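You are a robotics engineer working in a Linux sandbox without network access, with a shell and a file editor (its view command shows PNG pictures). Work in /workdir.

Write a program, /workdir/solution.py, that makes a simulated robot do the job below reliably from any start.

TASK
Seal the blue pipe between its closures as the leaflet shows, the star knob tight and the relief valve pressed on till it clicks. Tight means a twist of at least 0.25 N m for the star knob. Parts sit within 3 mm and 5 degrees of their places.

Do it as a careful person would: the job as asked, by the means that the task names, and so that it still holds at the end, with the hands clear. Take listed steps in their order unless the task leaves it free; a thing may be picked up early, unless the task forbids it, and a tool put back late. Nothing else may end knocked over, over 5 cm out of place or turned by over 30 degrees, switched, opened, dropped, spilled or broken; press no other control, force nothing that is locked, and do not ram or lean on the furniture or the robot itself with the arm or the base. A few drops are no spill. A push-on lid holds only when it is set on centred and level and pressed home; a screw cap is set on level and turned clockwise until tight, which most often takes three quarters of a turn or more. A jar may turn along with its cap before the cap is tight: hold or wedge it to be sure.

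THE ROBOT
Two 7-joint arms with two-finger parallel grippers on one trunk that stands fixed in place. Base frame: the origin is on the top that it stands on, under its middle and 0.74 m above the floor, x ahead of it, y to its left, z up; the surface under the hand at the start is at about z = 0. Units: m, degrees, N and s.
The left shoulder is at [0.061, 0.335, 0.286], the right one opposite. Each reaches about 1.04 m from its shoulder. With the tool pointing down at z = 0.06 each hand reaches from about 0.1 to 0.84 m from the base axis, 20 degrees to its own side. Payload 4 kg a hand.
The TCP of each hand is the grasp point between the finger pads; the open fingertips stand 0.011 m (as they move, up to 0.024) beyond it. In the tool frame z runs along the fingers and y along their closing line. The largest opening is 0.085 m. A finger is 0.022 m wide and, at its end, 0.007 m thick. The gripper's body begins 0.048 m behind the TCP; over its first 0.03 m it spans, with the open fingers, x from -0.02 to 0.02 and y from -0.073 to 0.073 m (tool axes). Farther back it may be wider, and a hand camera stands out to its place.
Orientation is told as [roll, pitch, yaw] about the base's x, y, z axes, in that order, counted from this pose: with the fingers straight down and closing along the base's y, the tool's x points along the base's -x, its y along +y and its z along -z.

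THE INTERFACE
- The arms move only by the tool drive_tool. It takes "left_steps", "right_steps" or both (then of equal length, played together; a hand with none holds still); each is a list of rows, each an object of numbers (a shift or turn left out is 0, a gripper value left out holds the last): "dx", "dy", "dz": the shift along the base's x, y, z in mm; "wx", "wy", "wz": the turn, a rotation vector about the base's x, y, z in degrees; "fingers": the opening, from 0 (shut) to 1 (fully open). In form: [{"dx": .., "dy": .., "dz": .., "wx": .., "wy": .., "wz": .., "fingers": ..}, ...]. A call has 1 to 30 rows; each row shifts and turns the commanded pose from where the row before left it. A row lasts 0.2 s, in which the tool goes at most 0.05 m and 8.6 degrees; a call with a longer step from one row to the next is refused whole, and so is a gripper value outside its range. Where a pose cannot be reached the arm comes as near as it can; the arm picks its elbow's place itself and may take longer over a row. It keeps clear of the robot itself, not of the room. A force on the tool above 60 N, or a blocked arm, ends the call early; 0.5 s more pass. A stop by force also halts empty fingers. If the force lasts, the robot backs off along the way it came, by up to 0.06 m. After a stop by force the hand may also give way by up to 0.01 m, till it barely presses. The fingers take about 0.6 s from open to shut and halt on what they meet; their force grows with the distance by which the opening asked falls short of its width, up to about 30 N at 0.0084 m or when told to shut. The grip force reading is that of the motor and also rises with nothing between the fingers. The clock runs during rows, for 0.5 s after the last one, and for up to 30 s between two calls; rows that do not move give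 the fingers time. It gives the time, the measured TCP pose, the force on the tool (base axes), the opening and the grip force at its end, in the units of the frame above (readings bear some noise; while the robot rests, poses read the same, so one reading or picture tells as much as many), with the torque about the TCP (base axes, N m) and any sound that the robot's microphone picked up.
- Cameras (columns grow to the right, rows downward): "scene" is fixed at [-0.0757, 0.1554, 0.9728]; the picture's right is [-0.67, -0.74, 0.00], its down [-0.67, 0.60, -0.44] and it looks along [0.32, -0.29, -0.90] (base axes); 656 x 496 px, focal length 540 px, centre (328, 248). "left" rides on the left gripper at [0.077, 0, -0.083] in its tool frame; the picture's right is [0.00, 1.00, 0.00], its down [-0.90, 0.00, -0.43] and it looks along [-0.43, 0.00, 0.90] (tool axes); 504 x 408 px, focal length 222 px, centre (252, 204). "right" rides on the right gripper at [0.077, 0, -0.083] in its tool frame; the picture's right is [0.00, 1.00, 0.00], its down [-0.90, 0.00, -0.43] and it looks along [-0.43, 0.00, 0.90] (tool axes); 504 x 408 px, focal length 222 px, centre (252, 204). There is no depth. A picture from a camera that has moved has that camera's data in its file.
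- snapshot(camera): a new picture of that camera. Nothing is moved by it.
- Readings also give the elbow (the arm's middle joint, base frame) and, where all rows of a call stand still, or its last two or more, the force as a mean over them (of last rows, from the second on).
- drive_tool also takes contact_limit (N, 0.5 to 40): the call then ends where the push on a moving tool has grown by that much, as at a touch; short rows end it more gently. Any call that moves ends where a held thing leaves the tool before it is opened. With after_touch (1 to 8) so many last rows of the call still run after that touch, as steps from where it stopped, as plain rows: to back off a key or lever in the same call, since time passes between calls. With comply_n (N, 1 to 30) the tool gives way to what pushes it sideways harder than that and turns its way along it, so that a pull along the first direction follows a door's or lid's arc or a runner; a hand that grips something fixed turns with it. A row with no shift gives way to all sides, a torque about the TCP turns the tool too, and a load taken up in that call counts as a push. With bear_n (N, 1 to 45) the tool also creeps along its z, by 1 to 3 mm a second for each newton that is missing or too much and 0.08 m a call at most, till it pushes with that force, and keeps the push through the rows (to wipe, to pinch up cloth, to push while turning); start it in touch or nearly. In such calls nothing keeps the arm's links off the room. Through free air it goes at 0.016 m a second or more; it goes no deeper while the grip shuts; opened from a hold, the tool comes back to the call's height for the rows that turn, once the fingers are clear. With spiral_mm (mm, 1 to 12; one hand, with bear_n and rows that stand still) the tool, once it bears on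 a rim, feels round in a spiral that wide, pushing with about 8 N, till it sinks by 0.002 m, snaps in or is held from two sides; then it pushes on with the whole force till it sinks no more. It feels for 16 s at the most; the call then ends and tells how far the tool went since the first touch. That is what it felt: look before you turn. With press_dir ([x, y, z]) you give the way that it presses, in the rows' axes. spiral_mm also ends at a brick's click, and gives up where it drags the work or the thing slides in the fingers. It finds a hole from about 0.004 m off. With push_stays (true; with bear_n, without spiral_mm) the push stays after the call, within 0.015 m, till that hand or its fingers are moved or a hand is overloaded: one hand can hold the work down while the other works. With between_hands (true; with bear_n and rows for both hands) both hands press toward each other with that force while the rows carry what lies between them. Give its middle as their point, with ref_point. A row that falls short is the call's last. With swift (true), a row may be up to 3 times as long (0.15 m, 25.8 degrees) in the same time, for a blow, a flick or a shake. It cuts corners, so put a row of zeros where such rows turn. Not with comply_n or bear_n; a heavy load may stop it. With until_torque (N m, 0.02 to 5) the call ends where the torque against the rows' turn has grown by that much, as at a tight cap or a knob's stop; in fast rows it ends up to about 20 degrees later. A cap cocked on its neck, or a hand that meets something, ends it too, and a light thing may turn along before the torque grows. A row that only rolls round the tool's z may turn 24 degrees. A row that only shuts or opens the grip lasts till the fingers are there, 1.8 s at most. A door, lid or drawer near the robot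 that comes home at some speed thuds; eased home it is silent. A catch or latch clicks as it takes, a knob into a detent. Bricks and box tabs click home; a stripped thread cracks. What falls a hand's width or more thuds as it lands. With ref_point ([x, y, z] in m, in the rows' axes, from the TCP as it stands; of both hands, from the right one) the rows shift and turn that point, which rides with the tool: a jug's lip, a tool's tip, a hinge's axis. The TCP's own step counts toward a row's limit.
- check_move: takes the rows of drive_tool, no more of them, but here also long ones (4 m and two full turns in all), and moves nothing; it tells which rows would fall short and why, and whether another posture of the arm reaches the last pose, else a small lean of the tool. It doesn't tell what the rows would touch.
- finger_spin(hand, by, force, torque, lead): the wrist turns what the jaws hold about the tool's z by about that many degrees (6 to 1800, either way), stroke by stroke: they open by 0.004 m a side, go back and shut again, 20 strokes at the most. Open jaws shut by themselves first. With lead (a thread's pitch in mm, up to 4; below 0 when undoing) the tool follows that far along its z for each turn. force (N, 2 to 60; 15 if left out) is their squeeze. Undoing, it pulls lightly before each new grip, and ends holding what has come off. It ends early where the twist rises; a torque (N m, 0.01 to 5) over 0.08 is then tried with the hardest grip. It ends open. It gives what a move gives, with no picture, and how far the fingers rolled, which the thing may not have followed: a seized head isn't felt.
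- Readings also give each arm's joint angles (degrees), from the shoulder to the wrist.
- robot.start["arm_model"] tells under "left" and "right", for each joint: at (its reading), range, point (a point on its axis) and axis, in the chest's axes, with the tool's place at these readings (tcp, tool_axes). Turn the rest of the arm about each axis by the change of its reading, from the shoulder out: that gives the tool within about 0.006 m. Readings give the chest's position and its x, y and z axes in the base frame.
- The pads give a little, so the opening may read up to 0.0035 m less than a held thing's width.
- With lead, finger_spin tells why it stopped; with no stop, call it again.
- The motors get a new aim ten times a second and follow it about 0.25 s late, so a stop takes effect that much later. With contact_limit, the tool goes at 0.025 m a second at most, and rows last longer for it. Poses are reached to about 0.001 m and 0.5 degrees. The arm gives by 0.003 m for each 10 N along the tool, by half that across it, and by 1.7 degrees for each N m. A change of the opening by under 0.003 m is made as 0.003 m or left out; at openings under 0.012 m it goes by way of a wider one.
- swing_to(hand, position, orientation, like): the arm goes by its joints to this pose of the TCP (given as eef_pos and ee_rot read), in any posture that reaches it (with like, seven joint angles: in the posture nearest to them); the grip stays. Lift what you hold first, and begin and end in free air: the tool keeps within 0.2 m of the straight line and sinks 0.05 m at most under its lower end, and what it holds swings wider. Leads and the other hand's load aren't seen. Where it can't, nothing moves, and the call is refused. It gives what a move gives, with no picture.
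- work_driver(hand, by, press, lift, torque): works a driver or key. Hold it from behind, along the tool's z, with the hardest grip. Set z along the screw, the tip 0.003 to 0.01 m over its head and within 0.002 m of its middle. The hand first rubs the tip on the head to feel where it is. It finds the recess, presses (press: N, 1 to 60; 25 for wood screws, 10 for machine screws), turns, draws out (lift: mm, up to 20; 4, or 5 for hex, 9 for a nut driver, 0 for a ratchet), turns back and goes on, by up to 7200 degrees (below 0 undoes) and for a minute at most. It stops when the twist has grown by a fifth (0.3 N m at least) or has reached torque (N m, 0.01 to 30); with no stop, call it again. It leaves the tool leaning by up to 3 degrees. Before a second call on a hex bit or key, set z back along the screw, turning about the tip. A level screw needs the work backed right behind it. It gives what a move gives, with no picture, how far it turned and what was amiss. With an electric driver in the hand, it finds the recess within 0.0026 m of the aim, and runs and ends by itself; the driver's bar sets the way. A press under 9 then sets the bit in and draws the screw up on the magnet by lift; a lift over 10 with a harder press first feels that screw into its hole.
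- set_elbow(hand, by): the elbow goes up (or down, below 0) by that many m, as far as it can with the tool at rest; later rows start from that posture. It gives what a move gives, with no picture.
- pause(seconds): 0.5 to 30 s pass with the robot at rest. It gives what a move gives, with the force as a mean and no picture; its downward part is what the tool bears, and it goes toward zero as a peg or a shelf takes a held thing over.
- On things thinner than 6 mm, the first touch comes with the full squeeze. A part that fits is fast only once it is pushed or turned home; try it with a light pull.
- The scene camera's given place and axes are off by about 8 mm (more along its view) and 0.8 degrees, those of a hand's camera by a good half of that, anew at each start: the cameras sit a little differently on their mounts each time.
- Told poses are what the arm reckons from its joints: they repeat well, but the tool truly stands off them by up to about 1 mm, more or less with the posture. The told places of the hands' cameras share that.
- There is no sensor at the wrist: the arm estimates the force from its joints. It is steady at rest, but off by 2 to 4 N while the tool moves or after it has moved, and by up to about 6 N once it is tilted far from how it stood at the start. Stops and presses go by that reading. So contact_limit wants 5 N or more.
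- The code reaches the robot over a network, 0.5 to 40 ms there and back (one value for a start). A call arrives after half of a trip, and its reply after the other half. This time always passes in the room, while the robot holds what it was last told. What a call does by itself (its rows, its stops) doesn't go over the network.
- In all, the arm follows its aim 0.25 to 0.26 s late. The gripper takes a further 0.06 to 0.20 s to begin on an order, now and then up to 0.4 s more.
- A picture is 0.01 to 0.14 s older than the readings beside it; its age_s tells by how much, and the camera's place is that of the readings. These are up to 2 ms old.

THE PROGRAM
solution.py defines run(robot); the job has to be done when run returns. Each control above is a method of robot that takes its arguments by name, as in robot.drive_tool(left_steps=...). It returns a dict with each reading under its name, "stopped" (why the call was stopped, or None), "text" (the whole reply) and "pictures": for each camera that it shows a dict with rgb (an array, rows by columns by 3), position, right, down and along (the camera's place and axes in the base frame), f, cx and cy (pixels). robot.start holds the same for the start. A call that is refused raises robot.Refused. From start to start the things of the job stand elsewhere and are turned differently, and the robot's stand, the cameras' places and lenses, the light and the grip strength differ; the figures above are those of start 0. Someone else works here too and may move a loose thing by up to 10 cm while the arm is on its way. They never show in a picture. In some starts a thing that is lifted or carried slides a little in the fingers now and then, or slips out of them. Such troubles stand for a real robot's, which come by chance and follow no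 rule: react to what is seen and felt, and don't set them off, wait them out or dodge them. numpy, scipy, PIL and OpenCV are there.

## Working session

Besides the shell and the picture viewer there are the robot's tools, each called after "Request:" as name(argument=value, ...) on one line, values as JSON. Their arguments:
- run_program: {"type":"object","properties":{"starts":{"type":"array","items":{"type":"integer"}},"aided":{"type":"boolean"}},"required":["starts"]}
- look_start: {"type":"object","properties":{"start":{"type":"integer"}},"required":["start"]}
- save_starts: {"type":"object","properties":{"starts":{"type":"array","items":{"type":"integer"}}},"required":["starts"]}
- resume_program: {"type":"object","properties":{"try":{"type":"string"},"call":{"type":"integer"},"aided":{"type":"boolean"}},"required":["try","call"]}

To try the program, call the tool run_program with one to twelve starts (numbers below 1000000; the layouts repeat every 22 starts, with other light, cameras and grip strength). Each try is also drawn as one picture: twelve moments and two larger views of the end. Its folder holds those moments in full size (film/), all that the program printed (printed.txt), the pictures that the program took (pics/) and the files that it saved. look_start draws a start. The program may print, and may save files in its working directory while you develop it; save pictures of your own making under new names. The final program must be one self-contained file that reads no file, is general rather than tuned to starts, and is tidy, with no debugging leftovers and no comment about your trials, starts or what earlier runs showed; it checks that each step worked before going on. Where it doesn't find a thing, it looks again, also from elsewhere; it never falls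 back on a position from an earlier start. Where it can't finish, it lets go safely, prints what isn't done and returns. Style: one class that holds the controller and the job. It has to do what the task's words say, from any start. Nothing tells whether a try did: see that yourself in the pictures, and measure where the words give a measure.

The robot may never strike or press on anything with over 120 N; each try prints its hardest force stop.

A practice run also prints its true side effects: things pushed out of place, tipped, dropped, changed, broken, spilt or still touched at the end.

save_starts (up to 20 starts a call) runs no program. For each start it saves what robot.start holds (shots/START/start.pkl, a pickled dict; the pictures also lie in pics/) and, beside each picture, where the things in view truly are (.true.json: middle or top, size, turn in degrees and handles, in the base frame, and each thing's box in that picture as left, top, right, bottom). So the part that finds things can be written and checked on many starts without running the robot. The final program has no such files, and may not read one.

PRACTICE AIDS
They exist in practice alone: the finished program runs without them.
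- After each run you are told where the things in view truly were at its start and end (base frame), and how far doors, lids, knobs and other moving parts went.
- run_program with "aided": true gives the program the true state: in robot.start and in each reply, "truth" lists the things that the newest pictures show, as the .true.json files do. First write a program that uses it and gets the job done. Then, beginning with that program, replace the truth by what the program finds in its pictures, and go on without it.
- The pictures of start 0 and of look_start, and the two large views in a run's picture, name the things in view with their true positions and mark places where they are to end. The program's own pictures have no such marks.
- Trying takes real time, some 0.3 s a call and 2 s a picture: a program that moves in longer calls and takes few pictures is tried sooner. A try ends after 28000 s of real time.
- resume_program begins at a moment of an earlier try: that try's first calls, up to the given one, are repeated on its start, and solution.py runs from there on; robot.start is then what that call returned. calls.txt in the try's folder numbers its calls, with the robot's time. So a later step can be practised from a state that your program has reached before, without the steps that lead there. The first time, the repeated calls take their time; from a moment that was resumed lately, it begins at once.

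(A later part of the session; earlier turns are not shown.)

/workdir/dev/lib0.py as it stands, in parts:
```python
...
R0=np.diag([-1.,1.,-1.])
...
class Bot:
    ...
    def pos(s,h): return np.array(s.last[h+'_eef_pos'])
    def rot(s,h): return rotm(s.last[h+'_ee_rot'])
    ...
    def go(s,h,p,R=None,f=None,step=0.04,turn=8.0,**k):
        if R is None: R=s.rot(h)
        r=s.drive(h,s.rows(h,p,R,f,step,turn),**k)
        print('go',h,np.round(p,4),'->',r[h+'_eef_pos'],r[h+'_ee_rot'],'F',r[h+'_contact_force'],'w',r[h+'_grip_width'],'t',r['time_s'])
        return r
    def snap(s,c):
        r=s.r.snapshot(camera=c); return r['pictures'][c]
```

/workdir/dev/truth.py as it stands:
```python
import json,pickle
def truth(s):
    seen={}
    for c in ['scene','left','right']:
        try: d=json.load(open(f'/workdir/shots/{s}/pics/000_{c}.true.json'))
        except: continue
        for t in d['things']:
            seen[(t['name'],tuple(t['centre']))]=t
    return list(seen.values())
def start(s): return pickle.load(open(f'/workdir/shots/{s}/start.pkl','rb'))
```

View /workdir/pics/t.png

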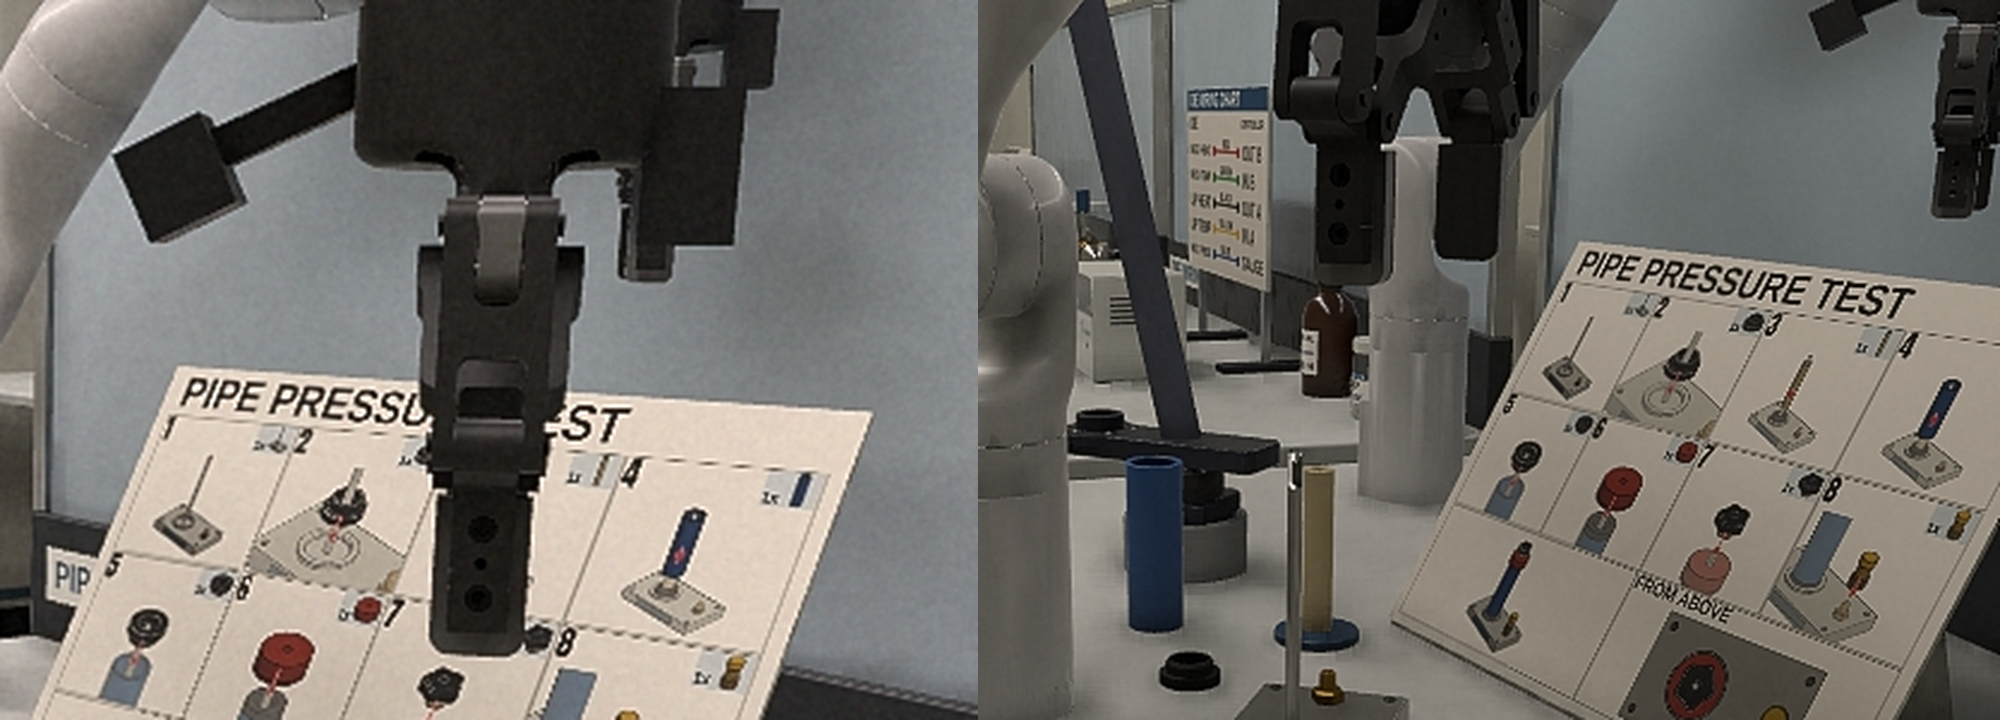

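```bash
cd /workdir; cat dev/lib0.py > solution.py; cat >> solution.py <<'E'
def tool(yaw,tilt):
    return Rot.from_euler('z',yaw,degrees=True).as_matrix()@Rot.from_euler('y',tilt,degrees=True).as_matrix()@R0
def run(robot):
    b=Bot(robot)
    r=robot.check_move(left_steps=[{'dx':-400,'dz':-200},{'dx':700},{'wz':300}]); print(r['text']); print({k:v for k,v in r.items() if k not in('text','truth')})
    r=robot.check_move(left_steps=[{'dx':-100,'dz':20}]); print(r['text']); print({k:v for k,v in r.items() if k not in('text','truth')})
    def look(h,target,yaw,tilt,back):
        R=tool(yaw,tilt)
        p=np.array(target)-R@np.array([0.03,0,back])
        b.go(h,[p[0],p[1],max(p[2],0.0)],R); b.snap(h)
    b.go('right',[0.33,-0.12,0.25],tool(0,0))
    for t in ([0.335,-0.104,0.011],[0.242,-0.108,0.012],[0.145,-0.093,0.008],[0.13,-0.168,0.01]):
        yaw=0 if t[0]>0.3 else 60
        look('right',t,yaw,0,0.04)
        look('right',t,yaw,20 if t[0]>0.3 else -25,0.05)
    b.go('right',[0.2,-0.12,0.25],tool(80,0))
    look('right',[0.185,0.10,0.187],80,0,0.04)
    look('right',[0.185,0.10,0.187],80,-45,0.06)
    look('right',[0.185,0.05,0.1],80,-45,0.06)
    look('right',[0.21,0.035,0.03],80,-35,0.05)
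    look('right',[0.185,0.08,0.03],80,-35,0.06)
    b.go('right',[0.3,-0.1,0.3],tool(80,-60))
    b.go('left',[0.33,0.10,0.33],tool(-5,0))
    b.snap('right')
    b.go('left',[0.33,0.10,0.25],tool(-5,0))
    b.snap('right')
    b.go('left',[0.33,0.10,0.25],tool(-5,0),f=0.3)
    b.snap('right')
    b.go('right',[0.4,-0.2,0.3],tool(0,0))
    b.go('left',[0.3,0.3,0.25],tool(-5,0),f=1)
    look('left',[0.246,0.294,0.122],-60,0,0.04)
    look('left',[0.233,0.401,0.122],-60,0,0.04)
    b.go('left',[0.3,0.2,0.3],tool(-60,0),f=1)
    b.go('left',[0.07,0.15,0.3],tool(-90,0),f=1)
    look('left',[0.04,0.133,0.008],-90,0,0.05)
E
```

```text
(no output)
```

Request:
run_program(starts=[6], aided=true)

```text
start 6: the program ran to its end; ended at 46 s after 47 calls; force stops 0; side effects: none; picture: runs/005_start6/film.png
truly, at the start (base frame, m): bottom closure middle [0.193, 0.079, 0.094], turned -68.0 degrees; pipe seal middle [0.04, 0.133, 0.008], turned 25.0 degrees; filler core middle [0.246, 0.294, 0.065], turned -119.0 degrees; test pipe middle [0.233, 0.401, 0.06], turned 28.0 degrees; pipe seal middle [0.145, -0.093, 0.008], turned -112.0 degrees; top closure middle [0.13, -0.168, 0.01], turned -104.0 degrees; star knob middle [0.242, -0.108, 0.012], turned -99.0 degrees; relief valve middle [0.335, -0.104, 0.011], turned 68.0 degrees; leaflet middle [0.471, 0.124, 0.133], turned -89.0 degrees; reagent bottle middle [0.59, -0.34, 0.078], turned -105.0 degrees; core peg middle [0.246, 0.294, 0.016], turned -119.0 degrees
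truly, at the end (base frame, m): bottom closure middle [0.193, 0.079, 0.094], turned -68.0 degrees; pipe seal middle [0.04, 0.133, 0.008], turned 25.0 degrees; test pipe middle [0.233, 0.401, 0.06], turned 28.0 degrees; pipe seal middle [0.145, -0.093, 0.008], turned -112.0 degrees; top closure middle [0.13, -0.168, 0.01], turned -104.0 degrees; star knob middle [0.242, -0.108, 0.012], turned -99.0 degrees; relief valve middle [0.335, -0.104, 0.011], turned 68.0 degrees; reagent bottle middle [0.59, -0.34, 0.078], turned -105.0 degrees; leaflet middle [0.459, 0.141, 0.133], turned -93.0 degrees
0827, 0.0514] [0.0, -0.2, 59.7] F [0.7, 0.7, -1.5] w 0.0851 t 6.6
go right [ 0.245  -0.1028  0.07  ] -> [0.2506, -0.0939, 0.0614] [0.1, -13.4, 59.6] F [1.5, 1.2, -1.0] w 0.0851 t 8.1
go right [ 0.16  -0.067  0.048] -> [0.1602, -0.0661, 0.0478] [-0.3, -0.3, 60.2] F [0.7, 0.2, 0.4] w 0.0851 t 9.4
go right [ 0.148  -0.0878  0.066 ] -> [0.1559, -0.0741, 0.054] [0.0, -8.2, 60.1] F [1.1, -0.2, -0.1] w 0.0851 t 10.6
go right [ 0.145 -0.142  0.05 ] -> [0.1517, -0.1065, 0.0531] [-0.1, -3.9, 60.0] F [-2.2, 2.4, -0.7] w 0.0851 t 15.1
go right [ 0.133  -0.1628  0.068 ] -> [0.1518, -0.1063, 0.0531] [-0.2, -3.9, 60.0] F [-2.1, 2.2, -0.7] w 0.0851 t 15.8
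go right [ 0.2  -0.12  0.25] -> [0.199, -0.1201, 0.2498] [0.2, -0.1, 80.2] F [0.2, 0.9, -1.5] w 0.0851 t 17.6
go right [0.1902 0.1295 0.227 ] -> [0.1902, 0.1303, 0.2262] [-0.2, 0.3, 80.1] F [0.5, -0.5, 0.3] w 0.0851 t 19.7
go right [0.1813 0.0791 0.2506] -> [0.1807, 0.0794, 0.2508] [0.1, -45.1, 79.6] F [1.2, 1.8, -0.7] w 0.0851 t 21.5
go right [0.1813 0.0291 0.1636] -> [0.1828, 0.0529, 0.2045] [-0.1, -44.6, 80.2] F [0.7, -0.5, 0.1] w 0.0851 t 24.1
go right [0.2093 0.031  0.0882] -> [0.1876, 0.0508, 0.1858] [0.3, -42.6, 79.9] F [0.2, -1.0, 1.0] w 0.0851 t 24.9
go right [0.1833 0.0703 0.0964] -> [0.183, 0.07, 0.0957] [-0.2, -35.3, 80.4] F [0.5, 0.3, 1.0] w 0.0851 t 26.2
go right [ 0.3 -0.1  0.3] -> [0.199, 0.05, 0.1222] [0.1, -37.7, 80.2] F [-1.1, 0.5, 0.0] w 0.0851 t 27.6
go left [0.33 0.1  0.33] -> [0.3297, 0.1008, 0.3305] [0.1, 0.0, -5.0] F [1.8, 0.4, 1.1] w 0.0851 t 29.7
go left [0.33 0.1  0.25] -> [0.3305, 0.0991, 0.2494] [0.1, 0.1, -5.1] F [-0.8, -0.9, 1.1] w 0.0851 t 30.8
go left [0.33 0.1  0.25] -> [0.3297, 0.1003, 0.2508] [-0.3, -0.4, -5.1] F [0.8, -0.8, -0.2] w 0.026 t 32.2
go right [ 0.4 -0.2  0.3] -> [0.4002, -0.1992, 0.2999] [0.2, -0.1, 0.1] F [-1.1, 0.8, 0.4] w 0.0851 t 35.0
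go left [0.3  0.3  0.25] -> [0.2994, 0.3007, 0.2504] [-0.2, 0.0, -4.7] F [2.4, -2.5, -1.2] w 0.0851 t 36.7
go left [0.261 0.268 0.162] -> [0.2616, 0.2672, 0.1615] [0.2, 0.3, -60.1] F [2.3, -0.9, 1.5] w 0.0851 t 38.7
go left [0.248 0.375 0.162] -> [0.2472, 0.375, 0.1622] [0.0, -0.4, -60.1] F [-0.7, -3.4, -0.4] w 0.0851 t 39.8
go left [0.3 0.2 0.3] -> [0.3005, 0.1993, 0.3008] [0.2, 0.1, -60.1] F [-0.9, 0.2, -0.5] w 0.0851 t 41.8
go left [0.07 0.15 0.3 ] -> [0.0697, 0.1507, 0.2999] [0.4, 0.1, -89.7] F [2.3, -0.6, -0.3] w 0.0851 t 43.5
go left [0.04  0.103 0.058] -> [0.0411, 0.103, 0.058] [-0.4, 0.2, -90.0] F [1.2, -1.1, 1.3] w 0.0851 t 46.2
```

```bash
cd /workdir; head -c 3000 runs/005_start6/printed.txt; cat > dev/mont.py <<'E'
import sys,glob
from PIL import Image,ImageDraw
def mont(fs,out,cols=4,scale=1.0,crop=None):
    ims=[Image.open(f).convert('RGB') for f in fs]
    if crop: ims=[i.crop(crop) for i in ims]
    w=int(max(i.size[0] for i in ims)*scale);h=int(max(i.size[1] for i in ims)*scale)
    W=Image.new('RGB',(w*cols,h*((len(ims)+cols-1)//cols)))
    for i,(im,f) in enumerate(zip(ims,fs)):
        im=im.resize((int(im.size[0]*scale),int(im.size[1]*scale)),Image.LANCZOS)
        ImageDraw.Draw(im).text((3,3),f.split('/')[-1],fill=(255,0,255))
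        W.paste(im,((i%cols)*w,(i//cols)*h))
    W.save(out)
if __name__=='__main__':
    mont(sys.argv[4:],sys.argv[1],int(sys.argv[2]),float(sys.argv[3]))
E
ls runs/005_start6/pics/*.png | grep -v 000_ | wc -l; python3 dev/mont.py pics/t.png 4 1 $(ls runs/005_start6/pics/*.png | grep -v 000_)
```

```text
left hand would fall short: row 1, 2 (row 1: the arm would meet the robot's body; short by 0.207 m and 0.0 degrees; another posture of the arm reaches the last pose)
{'stopped': None, 'left hand would fall short': "row 1, 2 (row 1: the arm would meet the robot's body; short by 0.207 m and 0.0 degrees; another posture of the arm reaches the last pose)", 'pictures': {}}
every row is in reach
{'stopped': None, 'every row is in reach': '', 'pictures': {}}
go right [ 0.33 -0.12  0.25] -> [0.3298, -0.1201, 0.2497] [0.1, -0.3, 0.0] F [0.1, 1.6, 0.5] w 0.0851 t 1.4
go right [ 0.365 -0.104  0.051] -> [0.3654, -0.1034, 0.0508] [-0.2, 0.3, 0.0] F [1.3, -0.3, 1.8] w 0.0851 t 3.1
go right [ 0.3803 -0.104   0.0477] -> [0.3804, -0.1037, 0.049] [0.4, 20.1, 0.4] F [-2.2, -0.1, 1.0] w 0.0851 t 4.3
go right [ 0.257 -0.082  0.052] -> [0.2571, -0.0827, 0.0514] [0.0, -0.2, 59.7] F [0.7, 0.7, -1.5] w 0.0851 t 6.6
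go right [ 0.245  -0.1028  0.07  ] -> [0.2506, -0.0939, 0.0614] [0.1, -13.4, 59.6] F [1.5, 1.2, -1.0] w 0.0851 t 8.1
go right [ 0.16  -0.067  0.048] -> [0.1602, -0.0661, 0.0478] [-0.3, -0.3, 60.2] F [0.7, 0.2, 0.4] w 0.0851 t 9.4
go right [ 0.148  -0.0878  0.066 ] -> [0.1559, -0.0741, 0.054] [0.0, -8.2, 60.1] F [1.1, -0.2, -0.1] w 0.0851 t 10.6
go right [ 0.145 -0.142  0.05 ] -> [0.1517, -0.1065, 0.0531] [-0.1, -3.9, 60.0] F [-2.2, 2.4, -0.7] w 0.0851 t 15.1
go right [ 0.133  -0.1628  0.068 ] -> [0.1518, -0.1063, 0.0531] [-0.2, -3.9, 60.0] F [-2.1, 2.2, -0.7] w 0.0851 t 15.8
go right [ 0.2  -0.12  0.25] -> [0.199, -0.1201, 0.2498] [0.2, -0.1, 80.2] F [0.2, 0.9, -1.5] w 0.0851 t 17.6
go right [0.1902 0.1295 0.227 ] -> [0.1902, 0.1303, 0.2262] [-0.2, 0.3, 80.1] F [0.5, -0.5, 0.3] w 0.0851 t 19.7
go right [0.1813 0.0791 0.2506] -> [0.1807, 0.0794, 0.2508] [0.1, -45.1, 79.6] F [1.2, 1.8, -0.7] w 0.0851 t 21.5
go right [0.1813 0.0291 0.1636] -> [0.1828, 0.0529, 0.2045] [-0.1, -44.6, 80.2] F [0.7, -0.5, 0.1] w 0.0851 t 24.1
go right [0.2093 0.031  0.0882] -> [0.1876, 0.0508, 0.1858] [0.3, -42.6, 79.9] F [0.2, -1.0, 1.0] w 0.0851 t 24.9
go right [0.1833 0.0703 0.0964] -> [0.183, 0.07, 0.0957] [-0.2, -35.3, 80.4] F [0.5, 0.3, 1.0] w 0.0851 t 26.2
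go right [ 0.3 -0.1  0.3] -> [0.199, 0.05, 0.1222] [0.1, -37.7, 80.2] F [-1.1, 0.5, 0.0] w 0.0851 t 27.6
go left [0.33 0.1  0.33] -> [0.3297, 0.1008, 0.3305] [0.1, 0.0, -5.0] F [1.8, 0.4, 1.1] w 0.0851 t 29.7
go left [0.33 0.1  0.25] -> [0.3305, 0.0991, 0.2494] [0.1, 0.1, -5.1] F [-0.8, -0.9, 1.1] w 0.0851 t 30.8
go left [0.33 0.1  0.25] -> [0.3297, 0.1003, 0.2508] [-0.3, -0.4, -5.1] F [0.8, -0.8, -0.2] w 0.026 t 32.2
go right [ 0.4 -0.2  0.3] -> [0.4002, -0.1992, 0.2999] [0.2, -0.1, 0.1] F [-1.1, 0.8, 0.4] w 0.0851 t 35.0
go left [0.3  0.3  0.25] -> [0.2994, 0.3007, 0.2504] [-0.2, 0.0, -4.7] F [2.4, -2.5, -1.2] w 0.0851 t 36.7
go left [0.261 0.268 0.162] -> [0.2616, 0.2672, 0.1615] [0.2, 0.3, -60.1] F [2.3, -0.9, 1.5] w 0.0851 t 38.7
go left [0.248 0.375 0.162] -> [0.2472, 0.375, 0.1622] [0.0, -0.4, -60.1] F [-0.7, -3.4, -0.19
```

View /workdir/pics/t.png

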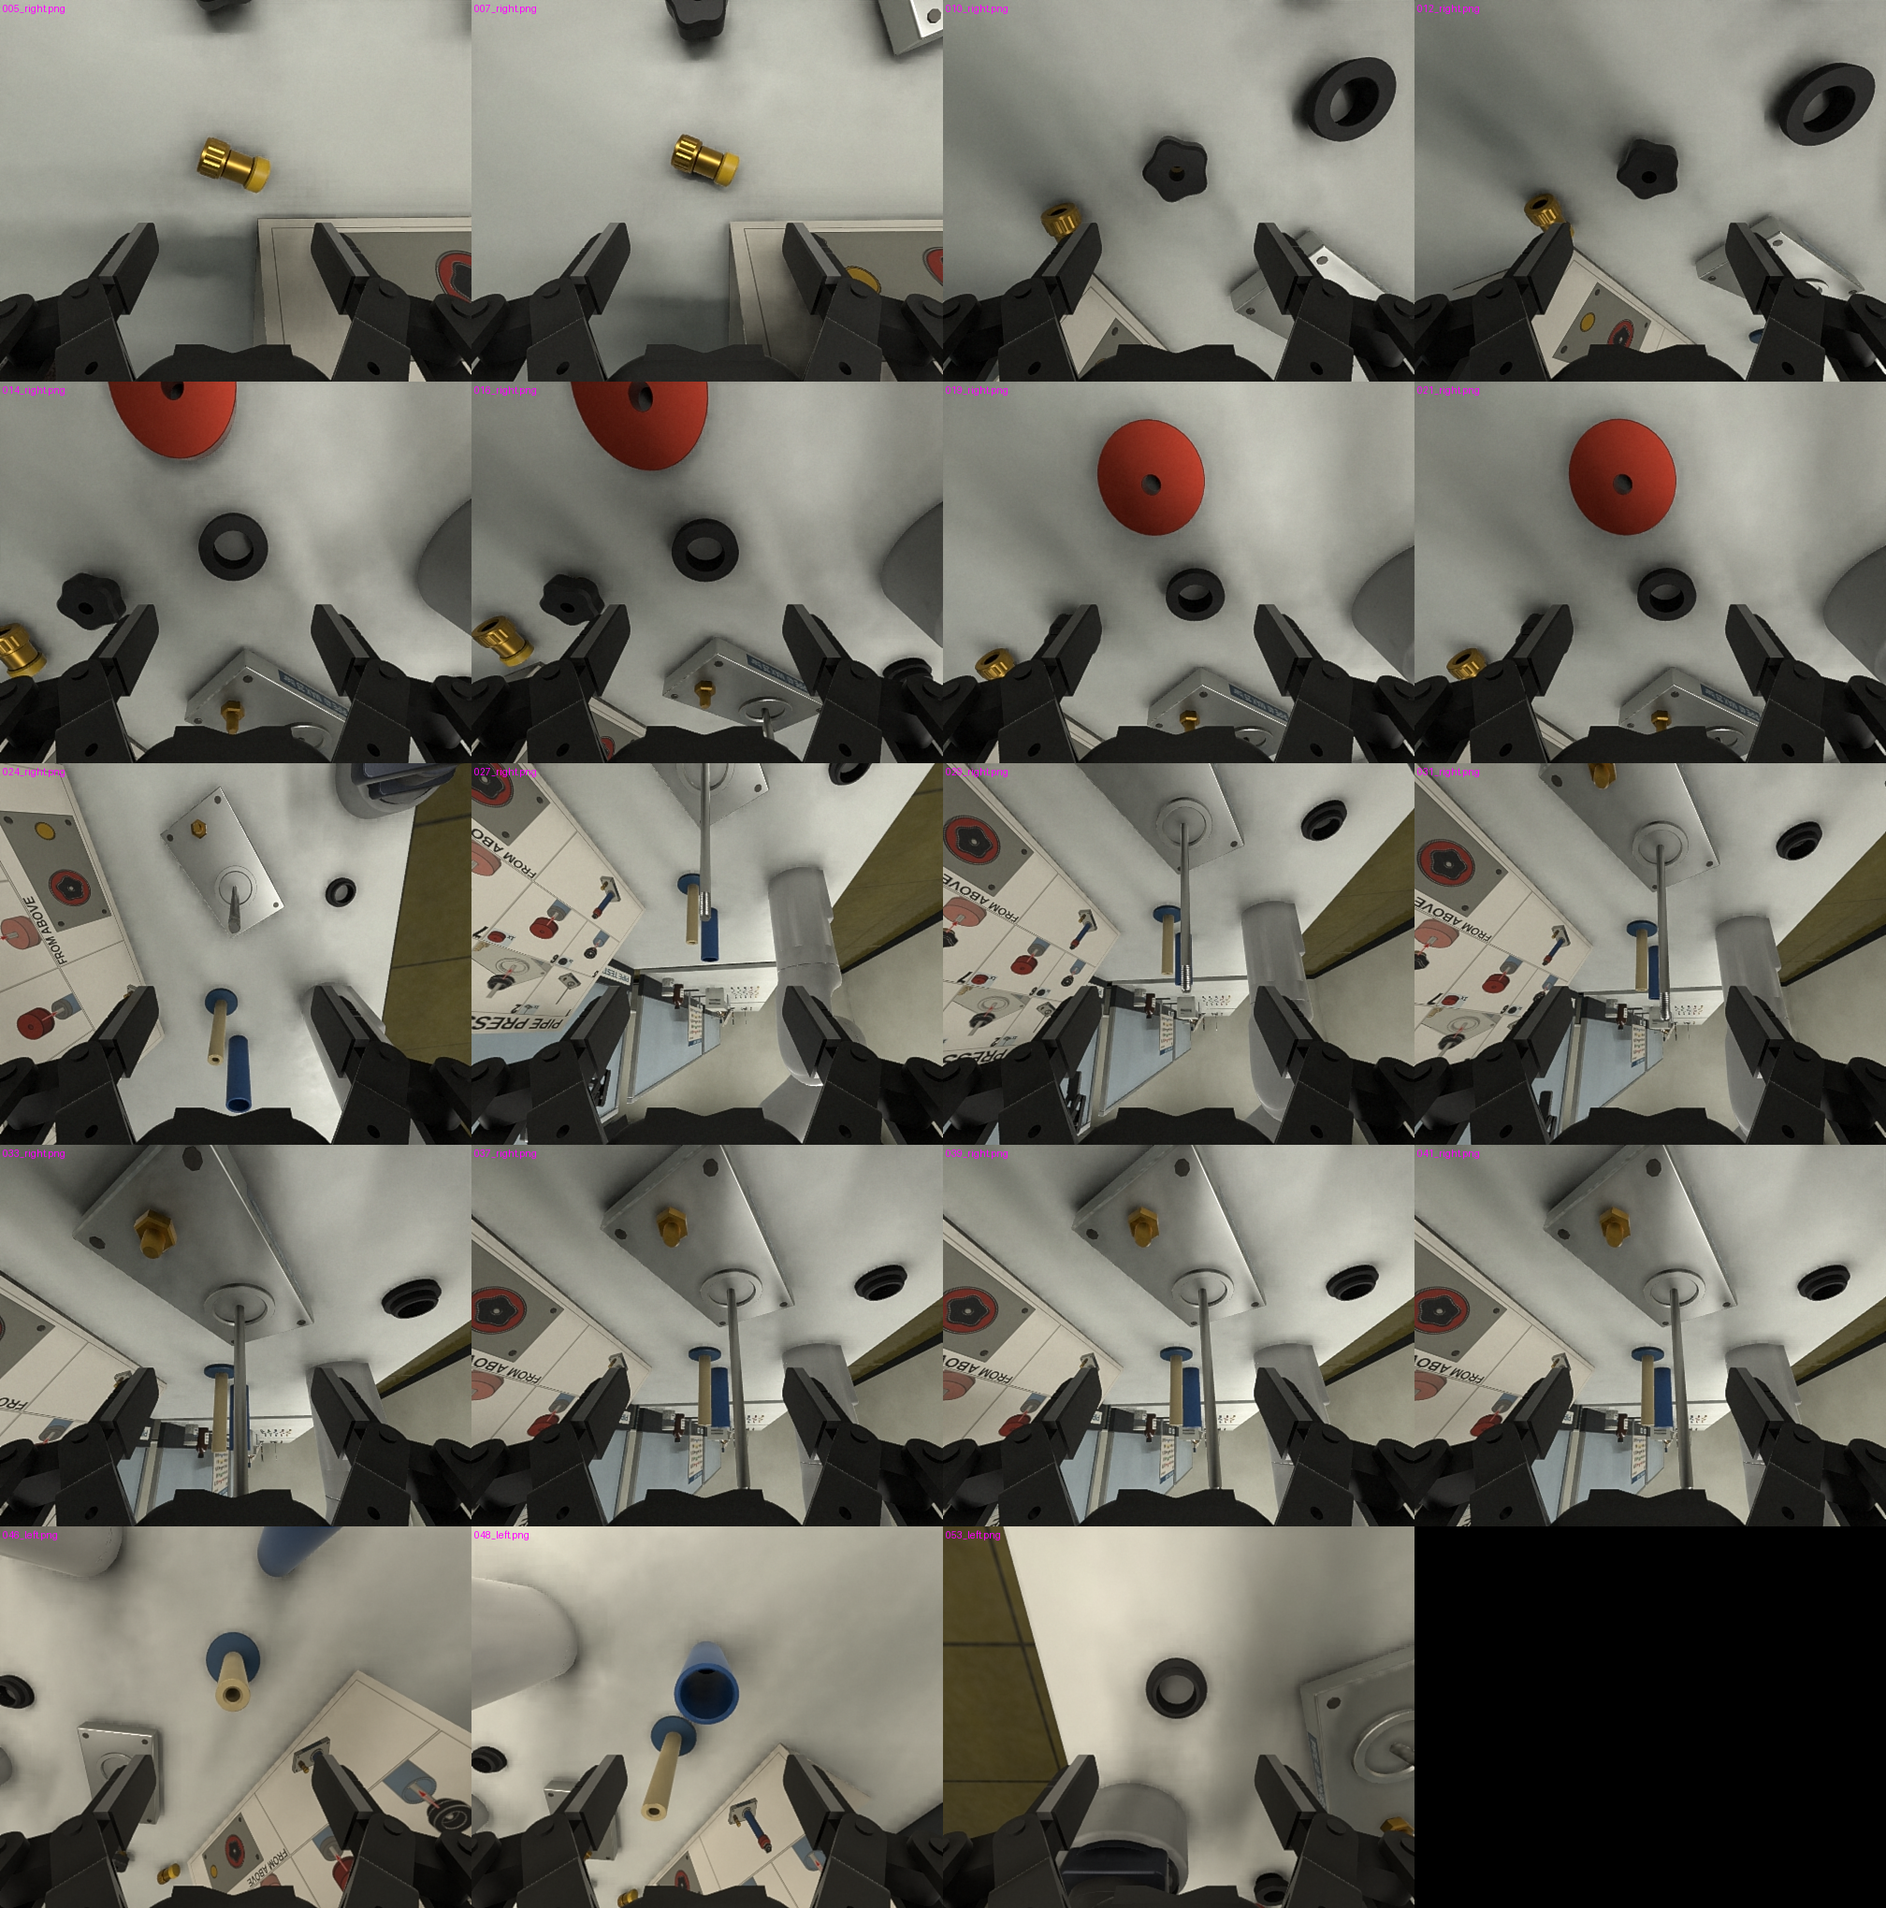

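```bash
cd /workdir; cat > dev/ov.py <<'E'
import numpy as np,cv2,sys
from truth import *
def proj(c,P):
    P=np.atleast_2d(P)-np.array(c['position']); z=P@np.array(c['along'])
    return np.c_[c['cx']+c['f']*(P@np.array(c['right']))/z, c['cy']+c['f']*(P@np.array(c['down']))/z]
def ortho(s,z=0,res=0.003):
    st=start(s); c=st['pictures']['scene']
    xs=np.arange(0.95,-0.45,-res); ys=np.arange(0.9,-0.9,-res)
    X,Y=np.meshgrid(xs,ys,indexing='ij'); P=np.c_[X.ravel(),Y.ravel(),np.full(X.size,z)]
    uv=proj(c,P).astype(np.float32).reshape(X.shape+(2,))
    im=cv2.remap(c['rgb'],uv[...,0],uv[...,1],cv2.INTER_LINEAR)
    for g in np.arange(-0.8,0.9,0.2):
        k=int((0.95-g)/res); cv2.line(im,(0,k),(len(ys),k),(255,255,0) if abs(g)<1e-6 else (90,90,0),1)
        k=int((0.9-g)/res); cv2.line(im,(k,0),(k,len(xs)),(255,255,0) if abs(g)<1e-6 else (90,90,0),1)
    cv2.putText(im,str(s),(5,25),0,0.9,(255,0,255),2)
    return im
if __name__=='__main__':
    L=[int(a) for a in sys.argv[1:]]
    ims=[ortho(s) for s in L]
    W=np.vstack([np.hstack(ims[i:i+3]) for i in range(0,len(ims),3)])
    cv2.imwrite('/workdir/pics/t.png',W[...,::-1])
E
cd dev; python3 ov.py 0 10 32 18 16 38 19 21 20
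```

```text
(no output)
```

View /workdir/pics/t.png

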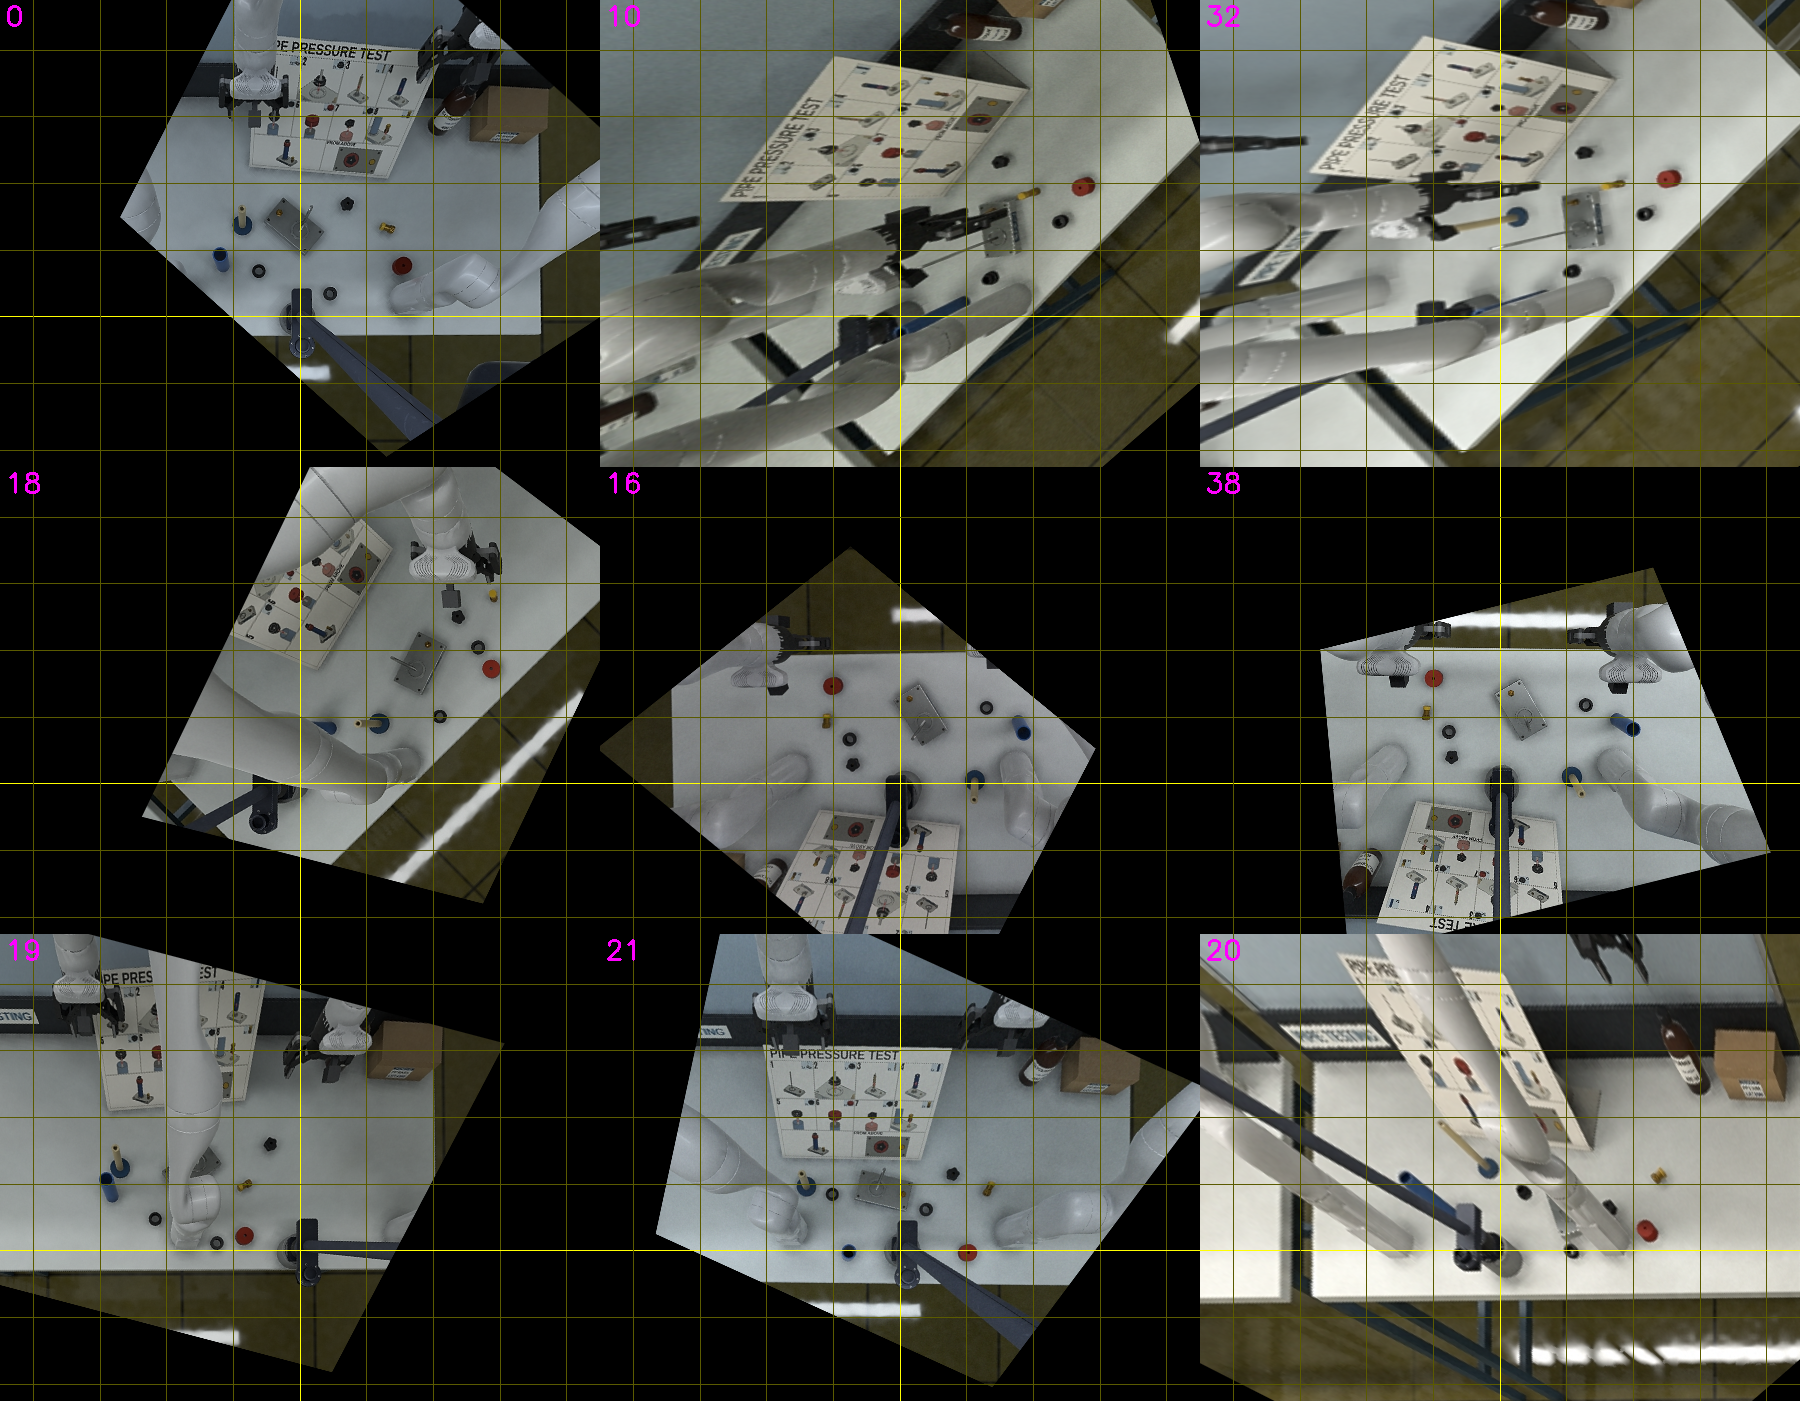

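```bash
cd /workdir/dev; cat > tri.py <<'E'
import numpy as np
def ray(c,u,v):
    d=np.array(c['along'])+np.array(c['right'])*(u-c['cx'])/c['f']+np.array(c['down'])*(v-c['cy'])/c['f']
    return np.array(c['position']),d/np.linalg.norm(d)
def tri(obs):
    A=np.zeros((3,3));b=np.zeros(3)
    for c,u,v in obs:
        o,d=ray(c,u,v);M=np.eye(3)-np.outer(d,d);A+=M;b+=M@o
    p=np.linalg.solve(A,b)
    return p,[round(float(np.linalg.norm(np.cross(p-ray(*x)[0],ray(*x)[1])))*1000,1) for x in obs]
E
python3 -c "
from tri import *; from truth import *
C=lambda s:start(s)['pictures']['scene']
for n,o in dict(postb=[(1,232,330),(9,275,310),(13,265,425),(8,225,260),(11,357,357)],joint=[(9,125,258),(8,134,18),(14,15,172)],ring=[(1,178,352),(9,252,346),(13,215,449),(8,199,263),(11,414,373),(0,402,440)],front=[(1,292,318),(9,308,286),(13,315,405),(8,255,257),(0,335,372)],head=[(9,112,172),(17,518,305)]).items():
    print(n,*tri([(C(s),u,v) for s,u,v in o]))
"
```

```text
postb [-0.00986571  0.0087039   0.103316  ] [22.4, 3.7, 2.6, 30.1, 15.2]
joint [-0.16437501  0.00948814  0.70799095] [1.6, 5.2, 6.4]
ring [-0.08509363  0.00209216  0.10929094] [24.4, 5.9, 5.2, 26.9, 12.4, 8.0]
front [0.07153463 0.01127821 0.0803387 ] [20.0, 8.9, 5.9, 17.3, 3.0]
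head [-0.12149922  0.02208645  0.82519899] [6.2, 6.2]
```

```bash
cd /workdir/dev; cat > kin0.py <<'E'
import numpy as np
from scipy.spatial.transform import Rotation as Rot
R0=np.diag([-1.,1.,-1.])
def tool(yaw,tilt,roll=0):
    return Rot.from_euler('xyz',[roll,tilt,yaw],degrees=True).as_matrix()@R0
def skew(a): return np.array([[0,-a[2],a[1]],[a[2],0,-a[0]],[-a[1],a[0],0]])
class Arm:
    def __init__(s,st,h):
        m=st['arm_model'][h]; c=np.array(st['chest position'])
        s.q0=np.radians(m['at']); s.P=np.array(m['point'])+c
        s.A=np.array(m['axis']); s.A/=np.linalg.norm(s.A,axis=1)[:,None]
        s.lo,s.hi=np.radians(m['range']).T
        s.tcp=np.array(m['tcp'])+c; s.R=Rot.from_matrix(np.array(m['tool_axes']).T).as_matrix()
        s.K=[skew(a) for a in s.A]
    def fk(s,q):
        q=np.atleast_2d(q); N=len(q); R=np.tile(np.eye(3),(N,1,1)); t=np.zeros((N,3)); P=[];A=[]
        for i in range(7):
            P.append(R@s.P[i]+t); A.append(R@s.A[i])
            d=(q[:,i]-s.q0[i])[:,None,None]
            Ri=np.eye(3)+np.sin(d)*s.K[i]+(1-np.cos(d))*(s.K[i]@s.K[i])
            R=R@Ri; t=P[-1]-R@s.P[i]
        return R@s.tcp+t,R@s.R,np.stack(P,1),np.stack(A,1)
    def jac(s,q):
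        p,R,P,A=s.fk(q)
        return p,R,np.concatenate([np.cross(A,p[:,None]-P),A],2).transpose(0,2,1)
    def ik(s,q,p,R,it=30):
        q=np.atleast_2d(q).copy()
        for _ in range(it):
            p1,R1,J=s.jac(q)
            e=np.c_[p-p1,Rot.from_matrix(R@R1.transpose(0,2,1)).as_rotvec()]
            dq=(J.transpose(0,2,1)@np.linalg.solve(J@J.transpose(0,2,1)+1e-4*np.eye(6),e[...,None]))[...,0]
            dq/=np.maximum(1,np.abs(dq).max(1,keepdims=True)/0.4)
            q=np.clip(q+dq,s.lo,s.hi)
        return q,np.linalg.norm(e,axis=1)
E
python3 -c "
from kin0 import *; from truth import *
np.set_printoptions(precision=4,suppress=True)
for h in ['left','right']:
  for s in [0,1,2,3]:
    a=Arm(start(s),h); p,R,P,A=a.fk(np.zeros(7))
    if s==0: print(P[0]);print(A[0]);print(R[0])
    b=start(7); p7,R7,_,_=a.fk(np.radians(b[h+'_joint angles']));print(h,s,p[0],p7[0]-b[h+'_eef_pos'])
"
cd ..; cat dev/lib0.py dev/kin0.py > solution.py; cat >> solution.py <<'E'
import pickle
def rpy(R): return [float(x) for x in Rot.from_matrix(R@R0.T).as_euler('xyz',degrees=True)]
def run(robot):
    np.set_printoptions(precision=3,suppress=True,linewidth=200)
    b=Bot(robot); A={h:Arm(robot.start,h) for h in('left','right')}
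    Q=lambda h:np.radians(b.last[h+'_joint angles'])
    log=[]
    def go(h,p,R,n=3):
        p0,R1=b.pos(h),b.rot(h); w=Rot.from_matrix(R@R1.T).as_rotvec()
        q=Q(h)
        for i in range(1,n+1):
            pi=p0+(np.array(p)-p0)*i/n; Ri=Rot.from_rotvec(w*i/n).as_matrix()@R1
            for k in range(1,11):
                f=(i-1+k/10)/n
                q,e=A[h].ik(q,p0+(np.array(p)-p0)*f,Rot.from_rotvec(w*f).as_matrix()@R1,5)
            b.go(h,pi,Ri); print('   real',np.degrees(Q(h)),'pinv',np.degrees(q[0]),'fkerr',(A[h].fk(Q(h))[0][0]-b.pos(h))*1000); log.append((h,b.last[h+'_joint angles'],b.last[h+'_eef_pos'],b.last[h+'_ee_rot']))
    def swing(h,p,R,seed):
        q,e=A[h].ik(np.radians(seed),np.array(p),R,60)
        try:
            t=b.last['time_s']
            b.last=robot.swing_to(hand=h,position=list(p),orientation=rpy(R),like=[float(x) for x in np.degrees(q[0])])
            print('swing',p,'like',np.degrees(q[0]),e,'got',b.last[h+'_joint angles'],b.pos(h),b.last[h+'_ee_rot'],'dt',b.last['time_s']-t,b.last['text'].split('time_s')[0])
        except robot.Refused as ex: print('refused',ex,np.degrees(q[0]),e)
    h='right'
    go(h,[0.3,-0.3,0.35],tool(0,0))
    go(h,[0.3,-0.3,0.1],tool(0,0))
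    go(h,[0.3,-0.3,0.35],tool(0,0))
    swing(h,[0.3,-0.3,0.35],tool(120,0),[40,30,60,90,-20,80,0])
    go(h,[0.3,-0.3,0.35],tool(120,0),2)
    go(h,[0.3,-0.3,0.1],tool(120,0))
    go(h,[0.3,-0.3,0.35],tool(120,0))
    swing(h,[0.13,-0.168,0.35],tool(-110,0),[70,10,0,110,0,60,0])
    go(h,[0.13,-0.168,0.06],tool(-110,0),5)
    go(h,[0.13,-0.168,0.35],tool(-110,0),2)
    swing(h,[0.13,-0.168,0.35],tool(-110,-20),[70,10,0,110,0,60,0])
    go(h,[0.13,-0.168,0.06],tool(-110,-20),5)
    go(h,[0.13,-0.168,0.35],tool(-110,-20),2)
    swing(h,[0.13,-0.168,0.36],tool(-110,-20),[-110,-10,170,110,0,60,0])
    swing(h,[0.3,-0.3,0.35],tool(0,0),[0,10,0,110,0,60,-170])
    swing(h,[0.3,-0.3,0.35],tool(-20,0),[0,10,0,110,0,60,170])
    swing(h,[0.3,-0.3,0.35],tool(20,0),[0,10,0,110,0,60,170])
E
```

```text
[[0.0599 0.33   0.1576]
 [0.0599 0.3353 0.2859]
 [0.0599 0.3418 0.4963]
 [0.0599 0.3354 0.7067]
 [0.0599 0.3291 0.9151]
 [0.0599 0.3288 1.021 ]
 [0.0599 0.3287 1.1884]]
[[ 0.      0.     -1.    ]
 [ 0.0001  1.      0.    ]
 [ 0.     -0.      1.    ]
 [ 0.0001  1.     -0.0001]
 [ 0.0001  0.0001  1.    ]
 [ 0.0001  1.     -0.    ]
 [ 0.      0.0001  1.    ]]
[[-1.     -0.0001  0.    ]
 [ 0.0001 -1.      0.0001]
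 [ 0.      0.0001  1.    ]]
left 0 [0.0599 0.3286 1.3305] [-0.0004 -0.0002 -0.0003]
left 1 [0.06   0.3287 1.3304] [-0.0002 -0.0001 -0.0003]
left 2 [0.0601 0.3288 1.3305] [-0.0003 -0.0001 -0.0005]
left 3 [0.0599 0.3287 1.3305] [-0.0003  0.     -0.0003]
[[ 0.0599 -0.33    0.1576]
 [ 0.0599 -0.3354  0.2859]
 [ 0.0599 -0.3417  0.4963]
 [ 0.0598 -0.3354  0.7068]
 [ 0.0599 -0.329   0.9153]
 [ 0.0599 -0.3288  1.0212]
 [ 0.06   -0.3287  1.1886]]
[[ 0.      0.      1.    ]
 [-0.0001  1.      0.    ]
 [-0.0001  0.0001 -1.    ]
 [-0.0001  1.      0.0001]
 [-0.0001  0.0001 -1.    ]
 [-0.0001  1.      0.    ]
 [-0.0001  0.     -1.    ]]
[[-1.      0.0001  0.0001]
 [-0.0001 -1.     -0.    ]
 [ 0.0001 -0.      1.    ]]
right 0 [ 0.0599 -0.3287  1.3307] [-0.0003 -0.0001 -0.0002]
right 1 [ 0.06   -0.3288  1.3305] [-0.0001 -0.0001 -0.0002]
right 2 [ 0.06   -0.3285  1.3305] [-0.0002  0.0001 -0.0003]
right 3 [ 0.0598 -0.3285  1.3305] [-0.0002 -0.0001 -0.0002]
```

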